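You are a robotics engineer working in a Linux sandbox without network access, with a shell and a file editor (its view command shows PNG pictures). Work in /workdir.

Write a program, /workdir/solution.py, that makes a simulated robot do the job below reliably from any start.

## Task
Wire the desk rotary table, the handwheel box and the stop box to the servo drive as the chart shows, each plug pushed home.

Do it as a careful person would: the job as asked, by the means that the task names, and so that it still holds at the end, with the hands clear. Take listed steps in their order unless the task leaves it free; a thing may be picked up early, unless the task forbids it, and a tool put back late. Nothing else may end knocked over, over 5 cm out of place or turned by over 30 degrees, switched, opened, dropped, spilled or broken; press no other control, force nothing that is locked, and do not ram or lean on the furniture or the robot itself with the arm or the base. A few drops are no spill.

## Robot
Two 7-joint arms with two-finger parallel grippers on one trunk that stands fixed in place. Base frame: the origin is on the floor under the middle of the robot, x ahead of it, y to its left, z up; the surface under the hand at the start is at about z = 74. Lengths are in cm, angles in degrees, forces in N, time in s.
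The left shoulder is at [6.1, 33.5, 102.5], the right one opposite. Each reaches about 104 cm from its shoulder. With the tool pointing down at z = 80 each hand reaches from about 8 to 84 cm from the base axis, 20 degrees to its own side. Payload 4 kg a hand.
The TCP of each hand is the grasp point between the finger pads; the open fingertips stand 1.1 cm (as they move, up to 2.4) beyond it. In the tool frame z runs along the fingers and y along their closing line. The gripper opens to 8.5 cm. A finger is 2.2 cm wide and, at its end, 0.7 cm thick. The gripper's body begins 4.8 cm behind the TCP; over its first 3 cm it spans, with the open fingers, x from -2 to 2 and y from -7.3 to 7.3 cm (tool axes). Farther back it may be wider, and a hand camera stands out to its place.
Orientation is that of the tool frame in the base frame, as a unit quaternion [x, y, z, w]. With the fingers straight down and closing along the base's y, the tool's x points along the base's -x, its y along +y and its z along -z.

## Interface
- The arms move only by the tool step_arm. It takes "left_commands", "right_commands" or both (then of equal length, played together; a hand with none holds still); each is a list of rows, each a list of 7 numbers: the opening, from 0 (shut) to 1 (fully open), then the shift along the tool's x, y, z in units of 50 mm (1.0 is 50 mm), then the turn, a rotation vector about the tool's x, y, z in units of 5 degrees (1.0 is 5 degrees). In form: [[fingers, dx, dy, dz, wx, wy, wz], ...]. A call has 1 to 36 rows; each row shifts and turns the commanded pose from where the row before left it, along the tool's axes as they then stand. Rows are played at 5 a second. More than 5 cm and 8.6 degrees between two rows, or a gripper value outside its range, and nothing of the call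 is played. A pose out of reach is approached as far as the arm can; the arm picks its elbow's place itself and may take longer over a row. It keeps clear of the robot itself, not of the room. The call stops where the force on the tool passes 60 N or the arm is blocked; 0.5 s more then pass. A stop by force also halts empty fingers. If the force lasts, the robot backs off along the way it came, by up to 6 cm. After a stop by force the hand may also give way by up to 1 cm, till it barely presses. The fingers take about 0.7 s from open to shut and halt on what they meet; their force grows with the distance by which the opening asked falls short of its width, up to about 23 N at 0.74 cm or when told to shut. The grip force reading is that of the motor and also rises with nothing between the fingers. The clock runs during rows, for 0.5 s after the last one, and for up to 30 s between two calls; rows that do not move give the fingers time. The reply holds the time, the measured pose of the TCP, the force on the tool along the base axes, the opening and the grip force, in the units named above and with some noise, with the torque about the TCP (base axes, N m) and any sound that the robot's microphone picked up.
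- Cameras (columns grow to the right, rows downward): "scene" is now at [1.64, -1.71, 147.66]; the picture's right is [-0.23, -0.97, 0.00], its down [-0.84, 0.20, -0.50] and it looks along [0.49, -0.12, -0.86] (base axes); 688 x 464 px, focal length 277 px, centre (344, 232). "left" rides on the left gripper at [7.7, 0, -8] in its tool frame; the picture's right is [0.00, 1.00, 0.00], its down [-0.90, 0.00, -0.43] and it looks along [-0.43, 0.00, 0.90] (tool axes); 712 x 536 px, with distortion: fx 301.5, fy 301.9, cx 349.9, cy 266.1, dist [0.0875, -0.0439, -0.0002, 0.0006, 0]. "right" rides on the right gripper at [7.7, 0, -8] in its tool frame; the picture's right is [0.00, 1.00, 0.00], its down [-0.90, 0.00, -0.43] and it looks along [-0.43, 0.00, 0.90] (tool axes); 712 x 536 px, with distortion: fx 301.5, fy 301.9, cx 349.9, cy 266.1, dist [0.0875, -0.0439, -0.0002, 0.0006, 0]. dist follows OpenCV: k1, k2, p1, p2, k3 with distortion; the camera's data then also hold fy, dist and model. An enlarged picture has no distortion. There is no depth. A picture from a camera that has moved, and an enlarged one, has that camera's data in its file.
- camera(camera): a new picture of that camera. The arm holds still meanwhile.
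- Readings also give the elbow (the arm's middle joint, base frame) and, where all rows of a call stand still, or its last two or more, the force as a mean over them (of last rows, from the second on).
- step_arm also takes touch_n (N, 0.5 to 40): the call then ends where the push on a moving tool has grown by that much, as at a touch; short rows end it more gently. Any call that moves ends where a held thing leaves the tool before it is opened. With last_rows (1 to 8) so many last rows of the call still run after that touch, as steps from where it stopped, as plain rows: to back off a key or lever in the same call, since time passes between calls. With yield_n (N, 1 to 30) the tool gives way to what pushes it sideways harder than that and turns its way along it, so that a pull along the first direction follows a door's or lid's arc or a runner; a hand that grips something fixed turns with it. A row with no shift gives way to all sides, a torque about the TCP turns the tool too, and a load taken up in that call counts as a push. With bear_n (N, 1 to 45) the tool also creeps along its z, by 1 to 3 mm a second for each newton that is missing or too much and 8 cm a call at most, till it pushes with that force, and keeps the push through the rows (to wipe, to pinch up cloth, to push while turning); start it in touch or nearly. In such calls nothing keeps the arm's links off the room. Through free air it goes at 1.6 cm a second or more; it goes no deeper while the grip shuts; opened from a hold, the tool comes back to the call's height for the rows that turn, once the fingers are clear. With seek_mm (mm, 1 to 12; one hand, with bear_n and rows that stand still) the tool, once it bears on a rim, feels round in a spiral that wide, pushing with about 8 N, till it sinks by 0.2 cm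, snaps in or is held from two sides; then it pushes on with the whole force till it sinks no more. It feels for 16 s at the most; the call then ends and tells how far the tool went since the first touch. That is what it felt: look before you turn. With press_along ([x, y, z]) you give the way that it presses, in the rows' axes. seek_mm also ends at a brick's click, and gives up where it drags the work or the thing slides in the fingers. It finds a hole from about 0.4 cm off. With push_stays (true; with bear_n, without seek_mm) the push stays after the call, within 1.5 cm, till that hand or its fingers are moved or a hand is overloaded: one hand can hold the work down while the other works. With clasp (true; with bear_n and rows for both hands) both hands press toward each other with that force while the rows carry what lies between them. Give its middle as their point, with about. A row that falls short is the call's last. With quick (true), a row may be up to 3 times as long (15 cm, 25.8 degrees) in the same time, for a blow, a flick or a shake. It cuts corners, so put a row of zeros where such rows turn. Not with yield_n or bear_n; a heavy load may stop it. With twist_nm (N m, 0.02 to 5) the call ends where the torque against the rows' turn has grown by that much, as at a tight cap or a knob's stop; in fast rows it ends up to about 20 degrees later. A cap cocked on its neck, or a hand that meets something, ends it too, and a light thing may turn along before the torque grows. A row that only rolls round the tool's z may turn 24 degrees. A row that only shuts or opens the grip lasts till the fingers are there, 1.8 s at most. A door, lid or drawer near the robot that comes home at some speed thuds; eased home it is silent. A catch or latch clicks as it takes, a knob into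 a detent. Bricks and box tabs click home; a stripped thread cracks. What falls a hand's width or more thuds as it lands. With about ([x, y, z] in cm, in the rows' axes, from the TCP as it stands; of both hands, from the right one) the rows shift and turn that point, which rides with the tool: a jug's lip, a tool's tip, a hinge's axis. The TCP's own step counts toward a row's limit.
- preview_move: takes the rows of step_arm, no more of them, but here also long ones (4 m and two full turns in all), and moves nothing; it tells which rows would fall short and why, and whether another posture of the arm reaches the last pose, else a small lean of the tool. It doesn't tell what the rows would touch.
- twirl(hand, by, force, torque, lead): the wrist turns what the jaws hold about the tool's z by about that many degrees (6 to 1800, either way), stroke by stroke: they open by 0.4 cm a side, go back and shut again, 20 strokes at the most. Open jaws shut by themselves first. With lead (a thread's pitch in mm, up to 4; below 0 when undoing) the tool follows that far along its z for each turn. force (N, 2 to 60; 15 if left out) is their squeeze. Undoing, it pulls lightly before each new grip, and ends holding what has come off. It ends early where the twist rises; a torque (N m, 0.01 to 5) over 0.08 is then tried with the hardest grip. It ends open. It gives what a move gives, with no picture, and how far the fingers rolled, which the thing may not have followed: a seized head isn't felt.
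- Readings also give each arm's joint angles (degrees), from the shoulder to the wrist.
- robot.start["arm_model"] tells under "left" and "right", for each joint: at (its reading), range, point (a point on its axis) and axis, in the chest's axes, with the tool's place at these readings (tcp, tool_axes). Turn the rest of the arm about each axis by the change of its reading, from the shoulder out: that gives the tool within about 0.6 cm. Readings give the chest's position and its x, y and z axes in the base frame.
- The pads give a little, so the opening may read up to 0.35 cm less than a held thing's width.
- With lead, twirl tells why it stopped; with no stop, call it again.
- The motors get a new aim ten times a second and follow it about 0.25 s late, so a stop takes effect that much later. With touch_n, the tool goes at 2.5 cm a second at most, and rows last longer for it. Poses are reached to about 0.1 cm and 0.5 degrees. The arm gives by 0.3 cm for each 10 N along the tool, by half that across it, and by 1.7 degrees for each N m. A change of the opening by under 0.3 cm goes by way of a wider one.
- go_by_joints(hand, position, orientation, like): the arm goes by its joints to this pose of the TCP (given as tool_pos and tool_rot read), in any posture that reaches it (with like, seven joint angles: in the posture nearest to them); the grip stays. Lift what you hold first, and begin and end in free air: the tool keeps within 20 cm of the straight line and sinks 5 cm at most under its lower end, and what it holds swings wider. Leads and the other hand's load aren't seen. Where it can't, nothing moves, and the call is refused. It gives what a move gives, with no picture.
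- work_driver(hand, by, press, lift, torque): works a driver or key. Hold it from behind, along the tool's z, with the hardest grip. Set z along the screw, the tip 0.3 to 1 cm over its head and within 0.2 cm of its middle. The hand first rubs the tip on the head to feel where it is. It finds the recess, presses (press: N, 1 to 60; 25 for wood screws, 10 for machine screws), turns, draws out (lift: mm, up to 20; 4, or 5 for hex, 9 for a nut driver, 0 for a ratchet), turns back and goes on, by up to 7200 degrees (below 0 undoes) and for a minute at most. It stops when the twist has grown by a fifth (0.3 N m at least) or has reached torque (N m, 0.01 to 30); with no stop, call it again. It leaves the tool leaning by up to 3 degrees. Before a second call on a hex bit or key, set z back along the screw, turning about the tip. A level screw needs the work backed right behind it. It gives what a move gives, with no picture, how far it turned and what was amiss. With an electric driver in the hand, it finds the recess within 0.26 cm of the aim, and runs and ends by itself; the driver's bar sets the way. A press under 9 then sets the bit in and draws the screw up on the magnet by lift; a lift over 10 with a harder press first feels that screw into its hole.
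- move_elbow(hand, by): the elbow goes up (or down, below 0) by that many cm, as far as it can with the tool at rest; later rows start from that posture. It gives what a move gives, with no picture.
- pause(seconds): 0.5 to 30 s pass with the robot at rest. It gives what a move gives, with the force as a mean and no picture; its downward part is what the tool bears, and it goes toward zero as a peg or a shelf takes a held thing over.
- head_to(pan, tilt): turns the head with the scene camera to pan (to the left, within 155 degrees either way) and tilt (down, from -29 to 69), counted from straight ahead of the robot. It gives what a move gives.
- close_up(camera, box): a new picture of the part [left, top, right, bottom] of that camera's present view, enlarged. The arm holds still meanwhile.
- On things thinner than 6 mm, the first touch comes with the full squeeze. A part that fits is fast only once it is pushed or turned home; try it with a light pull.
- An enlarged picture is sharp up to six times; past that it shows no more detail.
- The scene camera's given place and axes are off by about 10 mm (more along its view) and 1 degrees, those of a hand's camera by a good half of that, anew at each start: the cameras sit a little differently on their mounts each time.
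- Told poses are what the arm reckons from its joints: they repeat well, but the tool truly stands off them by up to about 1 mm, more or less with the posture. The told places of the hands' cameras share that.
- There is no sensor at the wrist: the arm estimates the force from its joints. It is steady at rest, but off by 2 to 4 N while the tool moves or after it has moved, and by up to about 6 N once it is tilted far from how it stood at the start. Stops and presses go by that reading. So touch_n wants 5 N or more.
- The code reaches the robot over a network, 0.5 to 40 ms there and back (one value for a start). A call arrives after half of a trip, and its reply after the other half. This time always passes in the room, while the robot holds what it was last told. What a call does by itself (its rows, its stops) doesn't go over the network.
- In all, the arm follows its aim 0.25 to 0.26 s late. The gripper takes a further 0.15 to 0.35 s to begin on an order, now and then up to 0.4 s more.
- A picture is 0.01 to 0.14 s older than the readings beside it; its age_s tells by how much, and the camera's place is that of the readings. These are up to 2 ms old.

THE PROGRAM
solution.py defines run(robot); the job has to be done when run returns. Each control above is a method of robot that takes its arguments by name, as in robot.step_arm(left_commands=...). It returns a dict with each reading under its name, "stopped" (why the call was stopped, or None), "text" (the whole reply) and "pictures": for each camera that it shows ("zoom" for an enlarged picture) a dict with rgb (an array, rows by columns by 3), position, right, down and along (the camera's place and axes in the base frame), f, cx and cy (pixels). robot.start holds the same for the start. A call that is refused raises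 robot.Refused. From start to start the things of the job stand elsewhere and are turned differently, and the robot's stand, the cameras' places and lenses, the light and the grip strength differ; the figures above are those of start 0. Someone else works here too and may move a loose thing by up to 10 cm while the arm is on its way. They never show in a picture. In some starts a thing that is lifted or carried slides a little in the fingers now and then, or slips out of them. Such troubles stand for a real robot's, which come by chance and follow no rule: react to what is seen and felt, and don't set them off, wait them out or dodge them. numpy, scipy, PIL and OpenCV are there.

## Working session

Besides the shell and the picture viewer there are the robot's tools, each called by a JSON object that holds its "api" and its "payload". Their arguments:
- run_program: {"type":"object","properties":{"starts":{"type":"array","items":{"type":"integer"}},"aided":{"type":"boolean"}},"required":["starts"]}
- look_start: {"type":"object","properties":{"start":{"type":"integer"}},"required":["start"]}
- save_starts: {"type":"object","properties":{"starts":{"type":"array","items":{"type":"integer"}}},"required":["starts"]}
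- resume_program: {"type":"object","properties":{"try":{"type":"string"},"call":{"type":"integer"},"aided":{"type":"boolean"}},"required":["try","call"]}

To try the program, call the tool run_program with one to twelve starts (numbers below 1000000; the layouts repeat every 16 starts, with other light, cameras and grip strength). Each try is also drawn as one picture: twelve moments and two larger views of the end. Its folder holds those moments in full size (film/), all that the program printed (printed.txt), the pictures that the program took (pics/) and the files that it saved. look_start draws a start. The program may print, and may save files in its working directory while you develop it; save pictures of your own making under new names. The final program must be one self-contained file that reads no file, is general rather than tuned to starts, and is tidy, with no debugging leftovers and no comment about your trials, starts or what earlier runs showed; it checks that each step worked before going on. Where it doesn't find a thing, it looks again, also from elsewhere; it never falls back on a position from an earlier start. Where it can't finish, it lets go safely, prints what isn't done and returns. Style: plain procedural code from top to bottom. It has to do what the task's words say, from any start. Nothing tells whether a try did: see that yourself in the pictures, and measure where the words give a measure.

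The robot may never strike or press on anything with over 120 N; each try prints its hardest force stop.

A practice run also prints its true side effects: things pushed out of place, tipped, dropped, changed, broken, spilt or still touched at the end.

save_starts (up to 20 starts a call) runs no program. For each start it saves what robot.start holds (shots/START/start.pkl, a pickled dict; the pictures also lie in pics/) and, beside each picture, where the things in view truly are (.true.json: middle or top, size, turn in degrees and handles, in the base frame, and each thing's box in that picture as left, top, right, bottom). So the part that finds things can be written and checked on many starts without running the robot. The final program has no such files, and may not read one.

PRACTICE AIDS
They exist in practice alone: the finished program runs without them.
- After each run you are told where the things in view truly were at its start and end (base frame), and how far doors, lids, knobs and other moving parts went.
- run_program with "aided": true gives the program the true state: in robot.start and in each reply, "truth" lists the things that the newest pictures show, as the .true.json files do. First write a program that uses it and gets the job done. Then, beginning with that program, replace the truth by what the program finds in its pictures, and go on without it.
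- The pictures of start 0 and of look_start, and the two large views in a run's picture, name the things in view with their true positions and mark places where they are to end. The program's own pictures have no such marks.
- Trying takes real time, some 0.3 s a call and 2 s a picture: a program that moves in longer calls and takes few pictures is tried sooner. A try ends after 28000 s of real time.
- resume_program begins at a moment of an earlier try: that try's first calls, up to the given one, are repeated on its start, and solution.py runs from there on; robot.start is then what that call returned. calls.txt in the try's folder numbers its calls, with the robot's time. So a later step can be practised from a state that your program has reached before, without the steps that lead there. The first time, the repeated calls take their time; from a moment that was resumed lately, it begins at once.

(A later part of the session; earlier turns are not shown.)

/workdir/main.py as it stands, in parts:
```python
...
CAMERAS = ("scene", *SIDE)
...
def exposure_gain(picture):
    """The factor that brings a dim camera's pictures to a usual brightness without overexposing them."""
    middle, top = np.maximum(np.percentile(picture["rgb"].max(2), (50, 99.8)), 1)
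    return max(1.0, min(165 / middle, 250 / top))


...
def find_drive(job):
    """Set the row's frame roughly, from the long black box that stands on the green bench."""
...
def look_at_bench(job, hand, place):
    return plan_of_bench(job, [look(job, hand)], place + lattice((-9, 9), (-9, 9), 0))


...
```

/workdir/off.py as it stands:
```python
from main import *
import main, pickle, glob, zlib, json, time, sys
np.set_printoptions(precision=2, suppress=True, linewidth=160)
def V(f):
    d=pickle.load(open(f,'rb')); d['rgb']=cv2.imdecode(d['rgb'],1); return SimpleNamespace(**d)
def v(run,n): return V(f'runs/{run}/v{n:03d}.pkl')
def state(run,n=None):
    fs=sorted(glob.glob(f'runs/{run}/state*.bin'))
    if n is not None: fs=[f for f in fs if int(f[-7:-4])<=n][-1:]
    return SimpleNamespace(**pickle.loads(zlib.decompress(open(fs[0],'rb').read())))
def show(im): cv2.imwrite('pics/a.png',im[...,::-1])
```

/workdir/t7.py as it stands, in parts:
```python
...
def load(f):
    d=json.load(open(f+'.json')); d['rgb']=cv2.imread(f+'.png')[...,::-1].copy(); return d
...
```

```bash
cd /workdir && sed -n 960,1420p main.py
```

```text
        return holds
    let_go(job, holds)
    return None


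def let_go(job, hands):
    if hands:
        job.opening.update({hand: min(job.now[hand + "_grip_width"] + 1, FULL_OPENING) for hand in hands})
        play(job, dict.fromkeys(hands, [STILL] * 2))


def bench_pose(hand, hold, place, yaw):
    """The hand's (position, attitude) with the held thing lying at a place on the bench."""
    poses = []
    for roll, pitch in itertools.product((0, -10, 10, -20, 20), (0, -10, 10, -20, 20)):
        attitude = (hand_yaw(hand, yaw), roll, np.clip(hold.dip, -20, 20) + pitch)
        position = place - tool_axes(attitude) @ hold.place
        cost = min(strain(hand, position, attitude), 100) + 0.3 * abs(roll) + 0.5 * abs(pitch)
        poses.append((cost, position, attitude))
    return min(poses, key=lambda pose: pose[0])[1:]


def lay_down(job, holds, places, height=CARRY_HEIGHT):
    """Carry what each hand holds to its (place, yaw) on the bench and let go of it there."""
    poses = {hand: bench_pose(hand, hold, *places[hand]) for hand, hold in holds.items()}
    goals = {hand: (position + 1.2 * UP, attitude) for hand, (position, attitude) in poses.items()}
    if not carry(job, holds, goals, height) and 0 < len(holds) < len(goals):
        carry(job, holds, goals, DRAW_HEIGHT)
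    for hand in holds:
        slide(job, hand, (poses[hand][0][2] + 0.1 - tool_pose(job, hand)[0][2]) * UP, 0.35, touch_n=7)
    let_go(job, holds)


def put_away(job):
    """Set down whatever the hands hold, where they are, and take them clear."""
    shut = [hand for hand in SIDE if job.opening[hand] == 0]
    for hand in shut:
        slide(job, hand, (FINGERTIP + 0.3 - to_row(job, tool_pose(job, hand)[0])[2]) * UP, 0.35, touch_n=7)
    let_go(job, shut)
    park(job, SIDE)


# ---------------------------------------------------------------- plugging in

def socket_pose(job, hand, hold, place):
    """The hand's (position, attitude) with the held plug home in a socket, or None if there is none."""
    options = []
    for roll in range(-40, 41, 5):
        attitude = (job.row_yaw, roll, hold.dip)
        axes = tool_axes(attitude)
        position = place - PLUG_SHOULDER * heading(job.row_yaw) - axes @ hold.place
        cost = strain(hand, position + 1.5 * heading(job.row_yaw), attitude) + 0.2 * abs(roll)
        room = clearance(job, position + hand_points(hold.width) @ axes.T)
        if np.isfinite(cost) and room > -0.35:
            options.append((cost + 50 * max(0, -0.1 - room), position, attitude))
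    return min(options, key=lambda option: option[0])[1:] if options else None


def sight_socket(job, view, socket):
    """The socket's place as this picture shows it between the fingers."""
    step = 0.025
    points = front_sheet(job, socket.place, 1.6, -1.6, 1.6, step)
    ring, _ = roundness(resample(view, points)[0], step, blur=0.04)
    near = np.where(np.linalg.norm(points - socket.place, axis=2) < 0.35, ring, 0)
    if near.max() < 0.3:
        return socket.place
    return peak_point(ring, points, *np.unravel_index(near.argmax(), near.shape))


def short_of(job, hand, home):
    return (home - tool_pose(job, hand)[0]) @ heading(job.row_yaw)


def has_snapped(job):
    return "snap" in job.heard and "pop" not in job.heard.split("snap")[-1]


def push_home(job, hand, home):
    """Feel for the hole if the pin rests on its rim, then push the plug to its stop; True if it snapped in."""
    inward = heading(job.row_yaw)
    along = [float(value) for value in tool_pose(job, hand)[1].T @ inward]
    for reach in (4, 7):
        if short_of(job, hand, home) > PIN_LENGTH - 0.35 and not has_snapped(job):
            play(job, {hand: [STILL] * 3}, bear_n=12, seek_mm=reach, press_along=along)
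    for force in (18, 26):
        short = short_of(job, hand, home)
        if short < PIN_LENGTH - 0.25 or has_snapped(job):
            if slide(job, hand, (max(short, 0) + ARM_GIVE * force) * inward, 0.25, touch_n=force):
                slide(job, hand, -0.9 * ARM_GIVE * force * inward, 0.5)
        if has_snapped(job):
            return True
    return False


def plug_in(job, hand, hold, socket):
    """Aim the held plug at its socket, push it home and let go; True if that worked.

    Its place in the fingers is measured by sight. In case that misleads, every second attempt at a
    socket goes by how the plug was picked up, and by touch.
    """
    by_sight = socket.attempts % 2 == 0
    socket.attempts += 1
    inward = heading(job.row_yaw)
    home, attitude = socket_pose(job, hand, hold, socket.place)
    for _ in range(4):
        if not move(job, {hand: [(home - AIM_DISTANCE * inward, attitude)]}, pace=1.5, settle=1):
            return False
        position, axes = tool_pose(job, hand)
        view = look(job, hand, position + lattice((-9, 3), (-2, 2), (1, 2.5)) @ axes.T)
        if not is_holding(job, hand, hold):
            return False
        if by_sight:
            hold = measure_hold(job, hand, view, hold)
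        pose = hold and socket_pose(job, hand, hold, socket.place)
        if pose is None:
            return False
        home, attitude = pose[0] + sight_socket(job, view, socket) - socket.place, pose[1]
        if not move(job, {hand: [(home - (PIN_LENGTH + 0.7) * inward, attitude)]}, pace=1):
            return False
        job.heard = ""
        slide(job, hand, (short_of(job, hand, home) + 0.3) * inward, 0.15, touch_n=8)
        early = short_of(job, hand, home) - PIN_LENGTH
        if early > 0.15:
            # The plug lies farther along the camera's line of sight than was thought.
            hold.place += early * (hold.place - CAMERA_MOUNT) / (CAMERA_MOUNT - hold.place)[0]
        elif push_home(job, hand, home):
            socket.filled = True
            leave_plug(job, hand)
            return True
        slide(job, hand, (short_of(job, hand, home) - 2.2) * inward, 0.4)
    return False


def leave_plug(job, hand):
    set_fingers(job, hand, 2.8)
    slide(job, hand, 1.5 * UP - 0.6 * heading(job.row_yaw), 2)
    park(job, [hand])


def bring_to_sockets(job, holds, sockets):
    """Carry the plugs to their sockets, the second one out of the first hand's way.

    True if those that are still held arrived.
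    """
    poses = {hand: socket_pose(job, hand, holds[hand], socket.place) for hand, socket in sockets.items()}
    if not all(poses.values()):
        return False
    goals = {hand: (home - AIM_DISTANCE * heading(job.row_yaw) + UP, attitude)
             for hand, (home, attitude) in poses.items()}
    if len(goals) == 2:
        (first, _), (second, _) = goals.values()
        second += (second - first) * max(0, HANDS_APART / np.linalg.norm(second - first) - 1)
    if carry(job, holds, goals, CARRY_HEIGHT):
        return True
    # A bent lead springs toward the bench's edge when one end gets away; plugged in, it cannot fall.
    is_bent = any(abs(tool_attitude(job, hand)[0] - job.row_yaw) < 55 for hand in holds)
    return len(holds) < len(goals) and is_bent and carry(job, holds, goals, CARRY_HEIGHT)


def wire_lead(job, plan, grips, sockets):
    """Take the plugs of one lead to their sockets together, then plug in one after the other."""
    holds = take(job, grips)
    sockets = {grip.hand: socket for grip, socket in zip(grips, sockets)}
    if holds and bring_to_sockets(job, holds, sockets):
        for hand, socket in sockets.items():
            if hand in holds and plug_in(job, hand, holds[hand], socket):
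                del holds[hand]
            strike_lost(job, holds)
            if len(holds) == 2:
                aside = [AIM_DISTANCE + 4, SIDE[hand] * HANDS_APART / 2, 4] @ row_axes(job)
                move(job, {hand: [(socket.place + aside, tool_attitude(job, hand))]}, pace=2)
    if holds:
        places = {grip.hand: (grip.thing.place, grip.thing.yaw) for grip in grips}
        for hand, anchor in itertools.product(holds, anchors(job, grips[0].thing.colour)):
            side = np.sign(to_row(job, sockets[hand].place)[1] - to_row(job, anchor)[1])
            wish = anchor + [11, 30 * side, 0] @ row_axes(job)
            places[hand] = bare_spot(job, plan, holds[hand].colour, wish), job.row_yaw + 65 * side
        lay_down(job, holds, places)
    park(job, SIDE)
    for socket in sockets.values():
        check_socket(job, socket)


def move_lead(job, grips, places, height):
    holds = take(job, grips)
    if holds:
        lay_down(job, holds, {grip.hand: place for grip, place in zip(grips, places)}, height)


# ---------------------------------------------------------------- deciding what comes next

def lead_layout(job, plan, colour):
    """A lead's sockets and loose plugs; the inner plug is the one for the drive."""
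    drive, device = sorted((s for s in job.sockets if s.colour == colour), key=lambda s: not s.on_drive)
    drive_at, device_at = to_row(job, [drive.place, device.place])[:, 1]
    side = np.sign(device_at - drive_at)
    plugs = sorted((plug for plug in plan.plugs if plug.colour == colour),
                   key=lambda plug: side * to_row(job, plug.place)[1])
    bits = [bit for bit in cable_bits(plan, colour) if to_row(job, bit.place)[0] < job.bench_depth - 1]
    course = to_row(job, [thing.place for thing in bits + plugs] or [device.place])
    lead = SimpleNamespace(colour=colour, drive=drive, device=device, drive_at=drive_at, device_at=device_at,
                           side=side, bits=bits, course=course, loose=not anchors(job, colour),
                           done=drive.filled and device.filled, rank=job.chart_order.index(colour),
                           inner=None, outer=None)
    if len(plugs) == 2:
        lead.inner, lead.outer = plugs
    elif plugs:
        is_outer = drive.filled or (lead.loose and side * (course[-1, 1] - course[:, 1].mean()) > 0)
        lead.inner, lead.outer = (None, plugs[0]) if is_outer else (plugs[0], None)
    return lead


def overreach(lead, mark):
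    """How far a lead reaches past a place along the row, away from its own side."""
    return (lead.side * (mark - lead.course[:, 1])).max()


def hindrance(lead, other):
    """How much another lead speaks against beginning to wire this one now."""
    if other.side != lead.side:
        out_of_order = 250 * (other.rank < lead.rank and not other.done)
        if other.loose:
            return out_of_order + 40 * (overreach(other, lead.drive_at) > -3)
        return out_of_order + 150 * (overreach(lead, other.drive_at) > 3)
    if other.done:
        return 0
    is_narrower = lead.side * (other.device_at - lead.device_at) < 0
    return 90 if is_narrower else 60 * ((lead.side * (other.course[:, 1] - lead.device_at)).max() < 6)


def free_lane(job, plan, lead):
    """(Place, yaw) for the inner and the outer plug with the lead straight on its own side of the bench."""
    room = room_for(plan, lead.colour)
    others = np.reshape([plug.place for plug in plan.plugs if plug.colour != lead.colour], (-1, 3))
    depths = np.linspace(9, job.bench_depth - EDGE_MARGIN, 11)
    lanes = []
    for inner_out, outer_out, shift in itertools.product(depths, depths, (-1.5, 0, 2, 4)):
        run = np.sqrt((LEAD_SPAN - 0.5) ** 2 - (outer_out - inner_out) ** 2)
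        inner, outer = from_row(job, [[inner_out, lead.drive_at + lead.side * shift, PLUG_RADIUS],
                                      [outer_out, lead.drive_at + lead.side * (shift + run), PLUG_RADIUS]])
        yaw = yaw_of(outer - inner)
        gaps = cells_at(plan, room, np.linspace(inner, outer, 45))
        apart = distance_to_rod(others, (inner + outer) / 2, heading(yaw), LEAD_SPAN / 2)
        cost = (5 * np.maximum(0, PLUG_ROOM - gaps[[0, -1]]).sum() + 2 * np.maximum(0, 2 - gaps).sum()
                + 6 * np.maximum(0, PLUG_ROOM - apart).sum() + abs(shift) - 0.1 * inner_out + 0.05 * outer_out)
        lanes.append((cost, (inner, yaw + 180), (outer, yaw)))
    return min(lanes, key=lambda lane: lane[0])[1:]


def drawn_place(job, plan, lead):
    """(Place, yaw) to which the outer plug has to be drawn for the inner one to end before its socket."""
    out = np.clip(to_row(job, lead.outer.place)[0], 11, job.bench_depth - EDGE_MARGIN)
    wish = from_row(job, [out, lead.drive_at + lead.side * (LEAD_SPAN - 0.5), PLUG_RADIUS])
    return bare_spot(job, plan, lead.colour, wish), job.row_yaw + 90 * lead.side


def free_plug(job, plan, lead, plug):
    """Bring out a plug that cannot be seen or gripped well, by whatever part of its lead is to be had."""
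    others = [other for other in (lead.inner, lead.outer) if other is not None and other is not plug]
    fixed = anchors(job, lead.colour)
    job.cost_limit += 4
    if not lead.bits:
        return
    known = (fixed + [thing.place for thing in others + lead.bits])[0]
    end = plug.place if plug else max(lead.bits, key=lambda bit: np.linalg.norm(bit.place - known)).place
    options = []
    for thing in lead.bits + others + [plug] * (plug is not None):
        apart = np.linalg.norm(thing.place - end)
        if thing is plug or (apart > 4 and all(np.linalg.norm(thing.place - anchor) > 15 for anchor in fixed)):
            grip = choose_grip(job, plan, thing, SIDE)
            if grip:
                options.append((grip.cost + 1.5 * apart + 10 * (thing is not plug), apart, grip))
    if options:
        _, apart, grip = min(options, key=lambda option: option[0])
        start = grip.thing.place
        pull = (start - end) / max(apart, 1) * np.clip(apart - 6, 0, 7)
        goal = to_row(job, start + bare_spot(job, plan, lead.colour, end + pull) - end)
        goal = np.clip(goal, [8, -52, 0], [job.bench_depth - EDGE_MARGIN, 52, grip.thing.radius])
        move_lead(job, [grip], [(from_row(job, goal), grip.attitude[0])], 4)


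def usual_hold(colour):
    return SimpleNamespace(colour=colour, place=np.array([PINCH, 0, FINGERTIP - PLUG_RADIUS]), dip=0,
                           width=2 * PLUG_RADIUS)


def firm_grip(job, plan, plug, socket, hands):
    """A grip that is deep enough to push with, by a hand that reaches the socket; or None."""
    hands = [hand for hand in hands if socket_pose(job, hand, usual_hold(socket.colour), socket.place)]
    return plug and choose_grip(job, plan, plug, hands, least_bite=0.3)


def steps_for(job, plan, leads, lead):
    """What could be done with this lead now, as (cost, kind, function, arguments)."""
    others = [other for other in leads if other is not lead]
    uppers = [other for other in others if lies_on(plan, other.colour, lead.colour)]
    covered = sum(other.loose for other in uppers)
    against = 80 * covered + lead.loose * sum(hindrance(lead, other) for other in others)
    lies_well = overreach(lead, lead.drive_at) < 3 and not any(
        other.loose and lies_on(plan, lead.colour, other.colour) for other in others)
    steps = []
    for plug, socket in ((lead.inner, lead.drive), (lead.outer, lead.device)):
        if not socket.filled:
            grip = firm_grip(job, plan, plug, socket, SIDE)
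            if grip:
                steps.append((against + grip.cost + 130 * lead.loose, "wire", wire_lead, (plan, [grip], [socket])))
            else:
                lies_well = False
            steps.append((against + 150 if grip else 65 + 0.2 * against, "free", free_plug, (plan, lead, plug)))
    if lead.inner and lead.outer and np.linalg.norm(lead.inner.place - lead.outer.place) > HANDS_APART + 4:
        hands = sorted(SIDE, key=lambda hand: lead.side * SIDE[hand])
        ends = list(zip(hands, (lead.inner, lead.outer), (lead.drive, lead.device)))
        grips = [firm_grip(job, plan, plug, socket, [hand]) for hand, plug, socket in ends]
        if all(grips):
            steps.append((against + sum(grip.cost for grip in grips), "wire", wire_lead,
                          (plan, grips, [lead.drive, lead.device])))
        grips = [choose_grip(job, plan, plug, [hand]) for hand, plug, _ in ends]
        if all(grips):
            steps.append((20 + 80 * len(uppers) + (against + 70) * lies_well + sum(grip.cost for grip in grips) / 2,
                          "move", move_lead, (grips, free_lane(job, plan, lead), CARRY_HEIGHT)))
    if lead.loose and lead.outer and overreach(lead, lead.drive_at) > 6:
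        grip = choose_grip(job, plan, lead.outer, SIDE)
        if grip:
            steps.append((45 + 10 * covered + grip.cost / 2, "draw", move_lead,
                          ([grip], [drawn_place(job, plan, lead)], DRAW_HEIGHT)))
    return steps


def next_step(job, plan):
    """The best step as (cost, (colour, kind), function, arguments), or None; one tried before costs more."""
    leads = [lead_layout(job, plan, colour) for colour in COLOURS]
    leads = [lead for lead in leads if lead.bits or lead.inner or lead.outer]
    steps = [(cost + 25 * job.tried.count((lead.colour, kind)), (lead.colour, kind), function, arguments)
             for lead in leads for cost, kind, function, arguments in steps_for(job, plan, leads, lead)]
    return min(steps, key=lambda step: step[0], default=None)


def do_next_step(job):
    """Look at the bench and take the best step; False if no lead that is still needed can be found."""
    unwind_arms(job)
    step = next_step(job, survey(job))
    if step is None:
        return False
    _, name, function, arguments = step
    job.tried.append(name)
    function(job, *arguments)
    park(job, SIDE)
    return True


# ---------------------------------------------------------------- checking the plugs

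def seat_gap(job, camera, socket):
    """How far from home this camera sees the plug in a socket; infinite if it sees none there."""
    inward = heading(job.row_yaw)

    def pose_of(shift):
        return socket.place + [shift[0] + PLUG_SHOULDER, shift[1], 0] @ row_axes(job), inward

    view = look(job, camera, socket.place + lattice((-3, 7), (-4, 4), 0) @ row_axes(job))
    (gap, aside), share = fit_plug(view, socket.colour, pose_of, [(0, 0), (0.4, 0), (0.8, 0)], (0.15, 0.1),
                                   in_socket=True)
    along = np.linspace((-2.3, -0.8), (-1.8, 0.6), 7).T
    boot, body = np.median(resample(view, pose_of((gap, aside))[0] + along[..., None] * inward)[0].max(2), 1)
    return gap if share > 0.6 and boot < 0.6 * body and abs(gap) < 1.3 and abs(aside) < 0.5 else np.inf


def check_socket(job, socket):
    """See whether a socket has its plug, from nearer if in doubt, and push home one that stands out."""
    gap = seat_gap(job, "scene", socket)
    if (gap < SEATED_GAP) if socket.filled else np.isinf(gap):
        return
    was_filled, socket.filled = socket.filled, False
    poses = {hand: socket_pose(job, hand, usual_hold(socket.colour), socket.place) for hand in SIDE}
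    hand = max(SIDE, key=lambda hand: (poses[hand] is not None, SIDE[hand] * socket.place[1]))
    home, attitude = poses[hand]
    job.opening[hand] = 2.8
    above = home - 4.5 * tool_axes(attitude)[:, 2] - heading(job.row_yaw)
    if move(job, {hand: route_to(job, hand, above, attitude, CARRY_HEIGHT)}, settle=1):
        gap = seat_gap(job, hand, socket)
        socket.filled = gap < SEATED_GAP
        if SEATED_GAP <= gap < np.inf and move(job, {hand: [(home - gap * heading(job.row_yaw), attitude)]}, pace=1):
            set_fingers(job, hand, 0)
            job.heard = ""
            socket.filled = push_home(job, hand, home) or seat_gap(job, hand, socket) < 1.5 * SEATED_GAP
            leave_plug(job, hand)
    else:
        socket.filled = was_filled
    park(job, [hand])


# ---------------------------------------------------------------- the job

def look_around(job, search):
    """Try a search with the head camera from several attitudes; True if one of them worked."""
    for pan, tilt in ((0, 55), (12, 50), (-12, 50), (0, 42)):
        job.now = job.robot.head_to(pan=pan, tilt=tilt)
        look(job, "scene")
        if search(job):
            return True
    return False


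def learn_wiring(job):
    return calibrate_head(job) and any(read_chart(job, half_width) for half_width in (32, 42, 55))


def wire_up(job):
    """Do the whole job; gives what is not done, or None."""
    park(job, SIDE)
    unwind_arms(job)
    if not look_around(job, find_drive):
        return "the servo drive was not found, so nothing is wired"
    if not find_sockets(job):
        return "the sockets were not all found, so nothing is wired"
    if not look_around(job, learn_wiring):
        return "the chart could not be matched with the sockets, so nothing is wired"
    for _ in range(MOST_STEPS):
        try:
            if not do_next_step(job):
                break
            if all(socket.filled for socket in job.sockets):
                for socket in job.sockets:
                    check_socket(job, socket)
        except Exception as error:  # whatever it was, the hands must not keep their load
            print(f"A step was broken off: {error!r}")
            put_away(job)
        if all(socket.filled for socket in job.sockets):
            return None
    return "no plug is home in " + ", ".join(
        f"the {'drive' if socket.on_drive else 'device'} socket of the {socket.colour} lead"
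        for socket in job.sockets if not socket.filled)


def new_job(robot):
    job = SimpleNamespace(
        robot=robot, now=robot.start, heard="", opening=dict.fromkeys(SIDE, FULL_OPENING),
        gain={camera: exposure_gain(robot.start["pictures"][camera]) for camera in CAMERAS},
        camera_error={camera: np.zeros(6) for camera in CAMERAS}, whole_view={}, mount_axes={},
        row_origin=BENCH_HEIGHT * UP, row_yaw=0.0, bench_depth=None, bench_tint=None, sockets=[],
        chart_order=[], tried=[], failures=[], cost_limit=40)
    for hand in SIDE:
        job.whole_view[hand] = as_view(job, hand, robot.start["pictures"][hand])
        job.mount_axes[hand] = tool_pose(job, hand)[1].T @ job.whole_view[hand].axes
    return job


def run(robot):
    job = new_job(robot)
    try:
        undone = wire_up(job)
    except robot.Refused as error:
        undone = f"the wiring, since the robot refused a call ({error})"
    print(f"Not done: {undone}." if undone else "All plugs are home.")
```

View /workdir/runs/036_start776011/film.png

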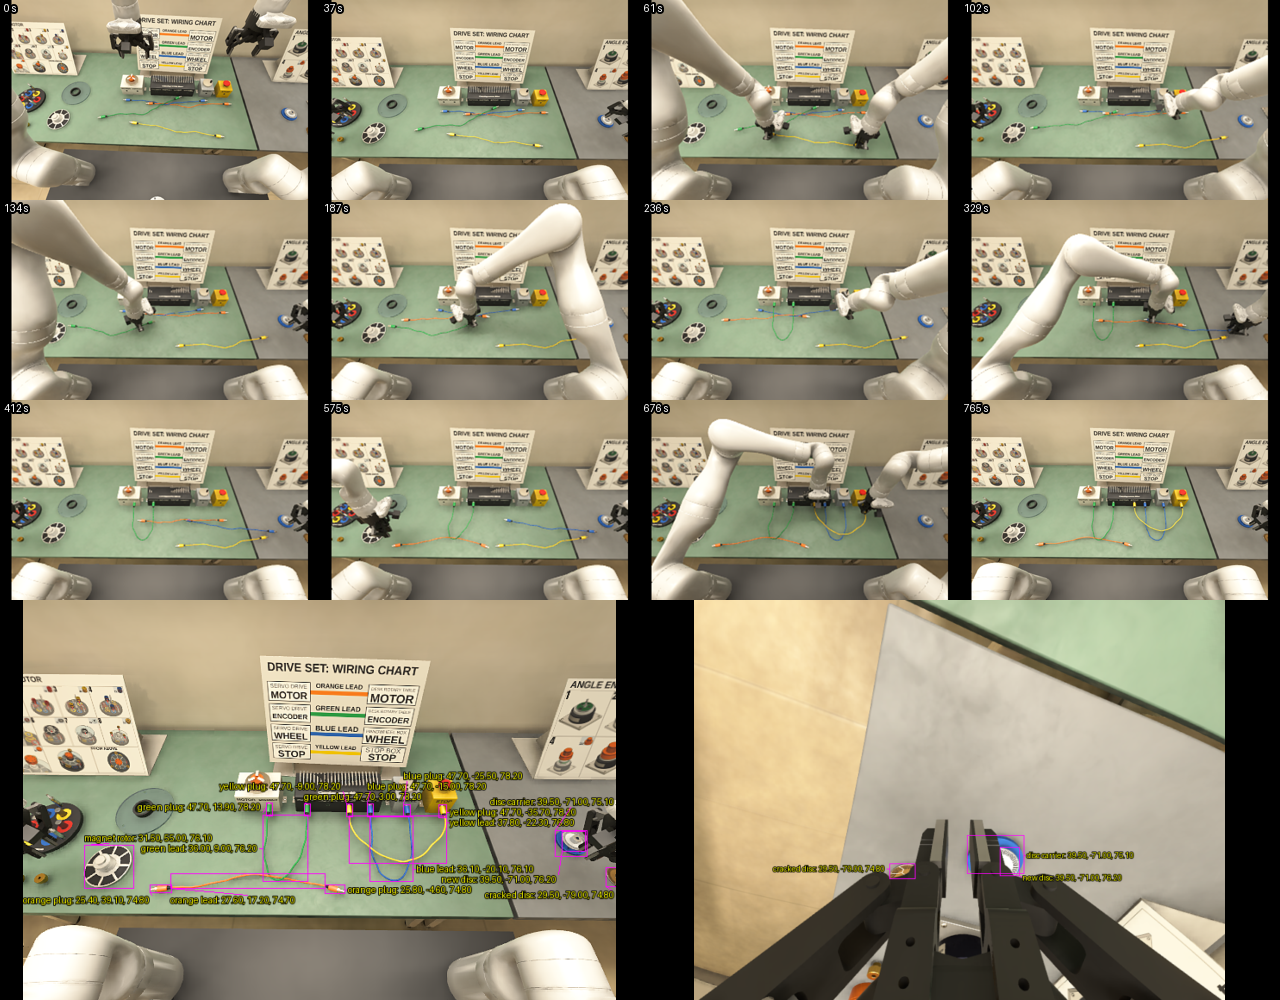

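```bash
cd /workdir && cut -c1-90 runs/036_start776011/calls.txt | sed -n 255,400p | awk '{printf "%s | ", $0; if (NR%3==0) print ""}' | sed 's/  */ /g' | head -60; ls runs/036_start776011/pics | grep -v json | tr '\n' ' ' | cut -c1-3500; cat views.py
```

```text
255 392.5 s step_arm | 256 392.5 s close_up | 257 392.5 s close_up | 
258 396.4 s step_arm | 259 396.4 s camera | 260 400.1 s step_arm | 
261 400.1 s close_up | 262 400.2 s close_up | 263 401.8 s step_arm | 
264 401.8 s close_up | 265 401.9 s close_up | 266 406.4 s step_arm | 
267 406.4 s camera | 268 410.2 s step_arm | 269 410.2 s close_up | 
270 410.3 s close_up | 271 411.9 s step_arm | 272 411.9 s close_up | 
273 411.9 s close_up | 274 416.5 s step_arm | 275 416.5 s camera | 
276 419.9 s step_arm | 277 419.9 s camera | 278 421.7 s step_arm | 
279 423.5 s step_arm | 280 428.0 s step_arm | 281 428.0 s close_up | 
282 428.0 s close_up | 283 433.2 s step_arm | 284 433.2 s camera | 
285 437.2 s step_arm | 286 437.2 s camera | 287 439.2 s step_arm | 
288 441.1 s step_arm | 289 442.4 s step_arm | 290 443.1 s step_arm | 
291 444.6 s step_arm | 292 446.0 s step_arm | 293 447.1 s step_arm | 
294 451.8 s step_arm | 295 451.8 s close_up | 296 451.8 s close_up | 
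297 456.7 s step_arm | 298 456.7 s camera | 299 460.5 s step_arm | 
300 460.5 s close_up | 301 460.6 s close_up | 302 462.2 s step_arm | 
303 462.2 s close_up | 304 462.2 s close_up | 305 466.7 s step_arm | 
306 466.8 s camera | 307 470.1 s step_arm | 308 470.1 s close_up | 
309 470.2 s close_up | 310 475.5 s step_arm | 311 475.5 s camera | 
312 478.6 s step_arm | 313 478.7 s camera | 314 480.4 s step_arm | 
315 482.4 s step_arm | 316 483.7 s step_arm | 317 485.1 s step_arm | 
318 486.9 s step_arm | 319 488.0 s step_arm | 320 489.3 s step_arm | 
321 493.7 s step_arm | 322 493.8 s close_up | 323 493.8 s close_up | 
324 498.1 s step_arm | 325 498.2 s camera | 326 502.1 s step_arm | 
327 502.2 s close_up | 328 502.3 s close_up | 329 503.9 s step_arm | 
330 503.9 s close_up | 331 503.9 s close_up | 332 508.1 s step_arm | 
333 508.1 s camera | 334 512.1 s step_arm | 335 512.1 s close_up | 
336 512.2 s close_up | 337 517.2 s step_arm | 338 517.2 s camera | 
339 520.6 s step_arm | 340 520.7 s camera | 341 522.5 s step_arm | 
342 524.4 s step_arm | 343 525.7 s step_arm | 344 527.2 s step_arm | 
345 529.0 s step_arm | 346 529.0 s camera | 347 532.4 s step_arm | 
348 532.5 s camera | 349 534.4 s step_arm | 350 536.6 s step_arm | 
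351 538.1 s step_arm | 352 538.9 s step_arm | 353 543.7 s step_arm | 
354 545.0 s step_arm | 355 546.4 s step_arm | 356 547.7 s step_arm | 
357 552.4 s step_arm | 358 552.4 s close_up | 359 552.4 s close_up | 
360 555.1 s step_arm | 361 555.1 s camera | 362 557.5 s step_arm | 
363 557.5 s close_up | 364 557.6 s close_up | 365 558.5 s step_arm | 
366 558.5 s close_up | 367 558.5 s close_up | 368 561.1 s step_arm | 
369 561.1 s camera | 370 563.4 s step_arm | 371 563.5 s close_up | 
372 563.6 s close_up | 373 565.1 s step_arm | 374 565.1 s close_up | 
375 565.2 s close_up | 376 568.0 s step_arm | 377 568.0 s camera | 
378 570.3 s step_arm | 379 570.3 s close_up | 380 570.5 s close_up | 
381 572.0 s step_arm | 382 572.0 s close_up | 383 572.1 s close_up | 
384 574.6 s step_arm | 385 574.7 s camera | 386 576.5 s step_arm | 
387 576.5 s close_up | 388 576.6 s close_up | 389 581.7 s step_arm | 
390 581.8 s camera | 391 584.9 s step_arm | 392 585.0 s camera | 
393 586.9 s step_arm | 394 588.9 s step_arm | 395 590.4 s step_arm | 
396 591.1 s step_arm | 397 592.4 s step_arm | 398 592.4 s camera | 
399 595.6 s step_arm | 400 595.7 s camera | 000_left.png 000_right.png 000_scene.png 003_scene.png 005_left.png 008_left.png 010_left.png 012_left.png 014_left.png 018_right.png 020_right.png 023_right.png 025_right.png 027_right.png 031_scene.png 032_zoom.png 033_zoom.png 034_zoom.png 035_zoom.png 038_right.png 040_right.png 048_left.png 050_left.png 063_zoom.png 064_zoom.png 066_left.png 069_left.png 080_zoom.png 081_zoom.png 084_right.png 086_right.png 094_zoom.png 095_zoom.png 097_left.png 100_left.png 111_zoom.png 112_zoom.png 114_left.png 117_zoom.png 118_zoom.png 120_left.png 122_left.png 133_zoom.png 134_zoom.png 137_right.png 139_right.png 146_left.png 148_left.png 156_zoom.png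 165_zoom.png 174_zoom.png 175_zoom.png 177_zoom.png 178_zoom.png 181_right.png 183_right.png 193_zoom.png 194_zoom.png 196_right.png 198_right.png 208_zoom.png 209_zoom.png 212_right.png 214_right.png 224_zoom.png 225_zoom.png 227_left.png 229_left.png 236_right.png 238_right.png 249_zoom.png 250_zoom.png 252_left.png 254_zoom.png 255_zoom.png 257_right.png 260_right.png 266_left.png 269_zoom.png 270_zoom.png 272_right.png 275_right.png 284_zoom.png 285_zoom.png 287_left.png 290_zoom.png 291_zoom.png 293_zoom.png 294_zoom.png 296_left.png 298_zoom.png 299_zoom.png 301_zoom.png 302_zoom.png 304_left.png 306_zoom.png 307_zoom.png 310_zoom.png 311_zoom.png 313_left.png 315_left.png 319_zoom.png 320_zoom.png 322_right.png 325_right.png 334_zoom.png 335_zoom.png 337_left.png 340_zoom.png 341_zoom.png 343_zoom.png 344_zoom.png 346_right.png 348_zoom.png 349_zoom.png 351_right.png 353_right.png 363_zoom.png 364_zoom.png 366_left.png 368_zoom.png 369_zoom.png 371_zoom.png 372_zoom.png 374_left.png 377_zoom.png 378_zoom.png 380_left.png 382_left.png 388_right.png 390_right.png 401_zoom.png 402_zoom.png 404_left.png 406_zoom.png 407_zoom.png 409_zoom.png 410_zoom.png 412_left.png 414_zoom.png 415_zoom.png 417_zoom.png 418_zoom.png 420_left.png 422_zoom.png 423_zoom.png 425_zoom.png 426_zoom.png 429_left.png 431_zoom.png 432_zoom.png 434_left.png 436_left.png 442_right.png 444_right.png 452_zoom.png 460_zoom.png 468_zoom.png 469_zoom.png 471_zoom.png 472_zoom.png 475_left.png 477_left.png 483_right.png 485_right.png 492_zoom.png 501_zoom.png 509_zoom.png 510_zoom.png 512_zoom.png 513_zoom.png 515_left.png 517_zoom.png 518_zoom.png 520_zoom.png 521_zoom.png 523_left.png 525_zoom.png 526_zoom.png 529_right.png 531_right.png 540_zoom.png 541_zoom.png 543_right.png 545_right.png 555_zoom.png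 556_zoom.png 558_left.png 560_zoom.png 561_zoom.png 
from off import *
ims=[]
for a in sys.argv[1:]:
    run,ss=a.split(':')
    for s in ss.split(','):
        im=v(run,int(s)).rgb; k=min(420/im.shape[1],316/im.shape[0]); im=cv2.resize(im,None,fx=k,fy=k,interpolation=cv2.INTER_AREA)
        c=np.zeros((316,420,3),np.uint8); c[:im.shape[0],:im.shape[1]]=im[:316,:420]; cv2.putText(c,f'{run[4:]}:{s}',(2,12),0,0.45,(255,0,255),1); ims.append(c)
while len(ims)%3: ims.append(ims[0]*0)
cv2.imwrite('pics/b.png',np.vstack([np.hstack(ims[i:i+3]) for i in range(0,len(ims),3)])[...,::-1])
```

```bash
cd /workdir && cat > t_m.py <<'E'
import cv2,numpy as np,sys
d='runs/036_start776011/pics/'
names='114_left 252_left 287_left 296_left 313_left 315_left 346_right 404_left 412_left'.split()
ims=[]
for n in names:
    im=cv2.imread(d+n+'.png'); im=im[60:400,130:580].copy(); cv2.putText(im,n,(2,14),0,0.5,(255,0,255),1); ims.append(im)
cv2.imwrite('pics/a.png',np.vstack([np.hstack(ims[i:i+3]) for i in range(0,9,3)]))
names='290_zoom 293_zoom 402_zoom 401_zoom'.split()
ims=[]
for n in names:
    im=cv2.imread(d+n+'.png'); print(im.shape); im=cv2.resize(im,(688,400)); cv2.putText(im,n,(2,14),0,0.5,(255,0,255),1); ims.append(im)
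cv2.imwrite('pics/b.png',np.vstack([np.hstack(ims[i:i+2]) for i in range(0,4,2)]))
E
python3 t_m.py; cat runs/036_start776011/pics/404_left.json; cat off.py; cat ld.py
```

```text
(464, 688, 3)
(464, 688, 3)
(464, 688, 3)
(464, 688, 3)
{"position": [29.67, 32.76, 95.44], "right": [-0.9754, -0.1347, 0.1744], "down": [-0.0493, 0.9049, 0.4227], "along": [-0.2147, 0.4038, -0.8893], "f": 301.5, "cx": 349.9, "cy": 266.1, "fy": 301.9, "dist": [0.0875, -0.0439, -0.0002, 0.0006, 0], "model": "radial", "age_s": 0.039}from main import *
import main, pickle, glob, zlib, json, time, sys
np.set_printoptions(precision=2, suppress=True, linewidth=160)
def V(f):
    d=pickle.load(open(f,'rb')); d['rgb']=cv2.imdecode(d['rgb'],1); return SimpleNamespace(**d)
def v(run,n): return V(f'runs/{run}/v{n:03d}.pkl')
def state(run,n=None):
    fs=sorted(glob.glob(f'runs/{run}/state*.bin'))
    if n is not None: fs=[f for f in fs if int(f[-7:-4])<=n][-1:]
    return SimpleNamespace(**pickle.loads(zlib.decompress(open(fs[0],'rb').read())))
def show(im): cv2.imwrite('pics/a.png',im[...,::-1])
from hd import *
import re
def build():
    out=[]
    for lg in sorted(glob.glob('runs/0*/log.txt')):
        run=lg.split('/')[1]
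        if int(run[:3])<13 or run[:3]=='021' or not glob.glob(f'runs/{run}/state*.bin'): continue
        j=state(run); j=SimpleNamespace(row_yaw=j.row_yaw,row_origin=j.row_origin,sockets=[],bench_tint=j.bench_tint,bench_depth=j.bench_depth)
        for line in open(lg):
            m=re.match(r'  pick .*thing=\{colour=(\w+)',line)
            if m: colour=m[1]
            m=re.match(r'   local (\d+) ',line)
            if not m: continue
            q=re.search(r'colour='+colour+r' place=\[(.*?)\] yaw=(\S+)',line)
            if q and os.path.exists(f'runs/{run}/v{int(m[1]):03d}.pkl'): out.append(dict(run=run,n=int(m[1]),job=j,colour=colour,place=np.array(q[1].split(),float),yaw=float(q[2])))
    pickle.dump(out,open('locals.pkl','wb'))
if not os.path.exists('locals.pkl'): build()
L=pickle.load(open('locals.pkl','rb'))
def lone(a):
    i,seed=a; d=L[i]; w=v(d['run'],d['n'])
    k=disturb(w,np.random.default_rng(1000*seed+i)) if seed else np.ones(3)
    main.look=lambda *a:w
    plan=main.look_at_bench(d['job'],w.camera,d['place'])
    ok=[p.score for p in plan.plugs if p.colour==d['colour'] and np.linalg.norm(p.place-d['place'])<0.35 and abs(wrapped(p.yaw-d['yaw']))<10]
    t=np.median(tint(plan.rgb)[plan.bare],0)-d['job'].bench_tint
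    return [max(ok,default=0),k[1],np.log(k[0]/k[1]),np.log(k[2]/k[1]),*t,d['place'][1]-d['job'].row_origin[1]]
if __name__=='__main__':
  with mp.Pool(2) as pool:
    for seed in eval(sys.argv[1]):
        r=np.array(pool.map(lone,[(i,seed) for i in range(len(L))])); bad=np.flatnonzero(r[:,0]==0)
        print(seed,len(L),'bad',len(bad),'score',np.percentile(r[r[:,0]>0,0],[0,2,50]),'hand-head tint',np.percentile(r[r[:,6]>-25,4:6],[0,5,95,100],axis=0).T.round(2).tolist())
        for i in bad[:12]: print('   ',L[i]['run'],L[i]['n'],L[i]['colour'],r[i,1:])
```

View /workdir/pics/a.png

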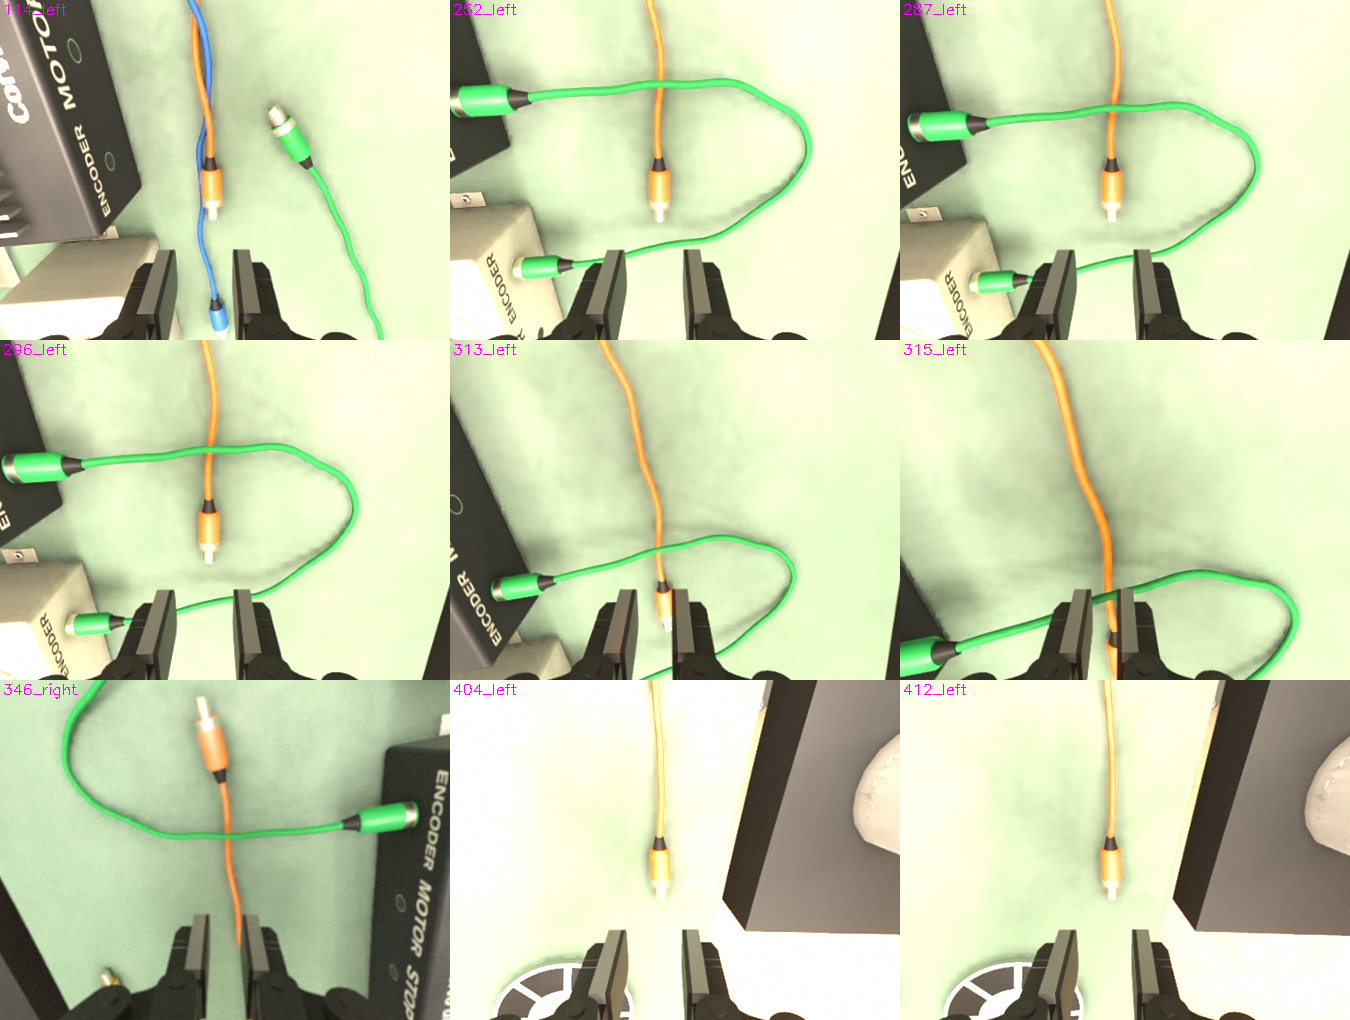

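```bash
cd /workdir && cat hd.py | head -60; cat > t_o.py <<'E'
from off import *
d='runs/036_start776011/pics/'
def pic(n,d=d):
    p=json.load(open(d+n+'.json')); p['rgb']=cv2.imread(d+n+'.png')[...,::-1].copy(); return p
def view(n,d=d):
    p=pic(n,d); cam=n.split('_')[1]
    return SimpleNamespace(camera=cam,rgb=p['rgb'],origin=np.array(p['position']),axes=np.stack([p['right'],p['down'],p['along']],1),focal=np.array([p['f'],p.get('fy',p['f'])]),centre=np.array([p['cx'],p['cy']]),dist=p.get('dist'),error=np.zeros(6))
if __name__=='__main__':
    job=SimpleNamespace(whole_view={'scene':view('003_scene')},sockets=[])
    print(find_drive(job),job.row_origin,job.row_yaw,job.bench_tint)
    print({c:exposure_gain(pic('000_'+c)) for c in CAMERAS})
    for n in '114_left 252_left 287_left 296_left 404_left 412_left 420_left'.split():
        w=view(n); main.look=lambda *a:w
        ray=w.axes[:,2]; place=w.origin+ray*(74.7-w.origin[2])/ray[2]
        plan=main.look_at_bench(job,'left',place)
        print(n,[(p.colour,round(p.score,2)) for p in plan.plugs],{c:int(m.sum()) for c,m in plan.masks.items()}, w.rgb[245,330:352:4].tolist())
E
python3 t_o.py
```

```text
import os; os.environ['OMP_NUM_THREADS']='1'; os.environ['OPENBLAS_NUM_THREADS']='1'
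from off import *
import multiprocessing as mp
cv2.setNumThreads(1)
data=pickle.load(open('holds.pkl','rb'))
COLLAR=((1.4,0.7),)
def make(collar=0,soft=0,bootw=0,gl=1,up=0,gc=1):
    def fit(view,colour,pose_of,guesses,steps):
        rgb = cv2.GaussianBlur(view.rgb.astype(np.float32), (0, 0), 1)
        red, green, blue = np.moveaxis(rgb, -1, 0)
        excess, limit = {"orange": (red - blue, 0.38), "yellow": (red - blue, 0.33),"green": (green - red, 0.17), "blue": (blue - red, 0.16)}[colour]
        warm=colour in('orange','yellow'); limit+=up*warm
        x=(1 + (gl if warm else gc)*glare(rgb)) * excess / (rgb.max(2) + 60)
        ev=np.clip((x-limit)/(soft*limit if soft else 0.1),-1,1)
        rs=np.cumsum(ev,1,dtype=float)
        def cover(values):
            body,boot,whole=(outline_of(view,*pose_of(values),p) for p in (PLUG_BODY,PLUG_BOOT,PLUG_BODY+COLLAR))
            ha,hid=cv2.intersectConvexConvex(body,boot)
            hs=sum_inside(rs,hid) if ha>1 else 0
            sb=sum_inside(rs,body)
            score=sb-hs
            if collar: score-=collar*(sum_inside(rs,whole)-sb+cv2.contourArea(whole)-cv2.contourArea(body))
            if bootw: score-=bootw*(sum_inside(rs,boot)+cv2.contourArea(boot))
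            return score,sb-hs,cv2.contourArea(body)-ha
        values=np.array(max(guesses,key=lambda g:cover(g)[0]),float)
        for _ in range(2):
            simplex=np.vstack([values,values+np.diag(steps)])
            values=minimize(lambda t:-cover(t)[0],values,method="Nelder-Mead",options={"initial_simplex":simplex,"xatol":0.005,"fatol":0.5,"maxfev":400}).x
        _,tot,area=cover(values)
        return values,(1+tot/max(area,1))/2
    return fit
def disturb(w,g):
    k=np.exp(g.uniform(-0.25,0.3))*np.exp([g.uniform(-.07,.07),0,g.uniform(-.12,.12)])
    w.rgb=np.clip(w.rgb*k+float(os.environ.get('GRAIN',0))*g.uniform(0.5,1)*np.random.default_rng(int(w.rgb[::9,::9].sum())).standard_normal(w.rgb.shape)*1.7,0,255).astype(np.uint8); return k
def one(a):
    i,seed,name=a; d=data[i]; w=v(d['run'],d['n'])
    if d['run'].startswith('021') and w.camera=='left': w.rgb=cv2.convertScaleAbs(w.rgb,alpha=1.91)
    g=np.random.default_rng(1000*seed+i); k=disturb(w,g) if seed else 1
    p,R=tool_pose(SimpleNamespace(now=w.now),w.camera); h=d['hold']
    def pose_of(val):
        dip=np.radians(val[2]); return p+R@[*val[:2],h.place[2]],R@[-np.cos(dip),0,np.sin(dip)]
    gs=[[h.place[0]+s,0,h.dip+x] for s in (-.8,-.4,0,.4,.8) for x in (-30,-15,0,15)]
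    f=main.fit_plug if name=='main' else eval('make('+name+')')
    val,share=f(w,h.colour,pose_of,gs,(0.2,0.1,5))
    return [*(val[:2]-d['true'][:2]),val[2]-h.dip,share]
if __name__=='__main__':
  with mp.Pool(2) as pool:
    for name in sys.argv[2:]:
      for seed in eval(sys.argv[1]):
        r=np.array(pool.map(one,[(i,seed,name) for i in range(len(data))]))
        bad=(np.abs(r[:,0])>0.35)|(np.abs(r[:,2])>8)|(r[:,3]<0.7)
        print(name,'seed',seed,'x',np.percentile(r[:,0],[0,50,100]),'y',np.percentile(r[:,1],[0,100]),'dip',np.percentile(r[:,2],[0,5,50,95,100]).round(0),'share',np.percentile(r[:,3],[0,5]),'bad',bad.sum(),' '.join(f"{data[i]['hold'].colour[0]}{i}:{r[i,2]:.0f}/{r[i,3]:.2f}" for i in np.flatnonzero(bad)[:6]),flush=True)
True [50.2  -6.12 74.  ] -0.6066618821952403 [-0.12 -0.21]
{'scene': 1.0, 'left': 1.0, 'right': 1.0}
114_left [('orange', np.float32(1.17)), ('green', np.float32(1.44)), ('yellow', np.float32(1.18))] {'orange': 377, 'green': 570, 'blue': 559, 'yellow': 215} [[148, 132, 164], [255, 192, 84], [255, 231, 147], [255, 238, 158], [255, 202, 96], [242, 161, 70]]
252_left [('yellow', np.float32(1.26))] {'orange': 271, 'green': 1890, 'blue': 0, 'yellow': 258} [[247, 169, 70], [255, 214, 111], [255, 255, 186], [254, 233, 137], [255, 202, 88], [197, 170, 121]]
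287_left [('yellow', np.float32(1.24))] {'orange': 302, 'green': 1685, 'blue': 0, 'yellow': 239} [[194, 177, 129], [255, 184, 73], [254, 222, 132], [255, 255, 184], [252, 212, 110], [250, 181, 79]]
296_left [('yellow', np.float32(1.23))] {'orange': 315, 'green': 1720, 'blue': 0, 'yellow': 234} [[247, 166, 64], [254, 211, 111], [255, 255, 182], [253, 222, 128], [255, 191, 81], [178, 161, 118]]
404_left [('yellow', np.float32(1.39))] {'orange': 0, 'green': 0, 'blue': 0, 'yellow': 431} [[241, 190, 113], [255, 229, 115], [255, 255, 192], [255, 255, 213], [255, 251, 147], [252, 229, 156]]
412_left [('yellow', np.float32(1.42))] {'orange': 55, 'green': 0, 'blue': 0, 'yellow': 450} [[205, 169, 117], [254, 201, 95], [254, 244, 160], [255, 255, 200], [255, 236, 146], [247, 201, 117]]
420_left [('yellow', np.float32(1.39))] {'orange': 0, 'green': 0, 'blue': 0, 'yellow': 354} [[191, 190, 150], [250, 192, 87], [255, 238, 139], [254, 255, 204], [254, 254, 186], [255, 238, 138]]
```

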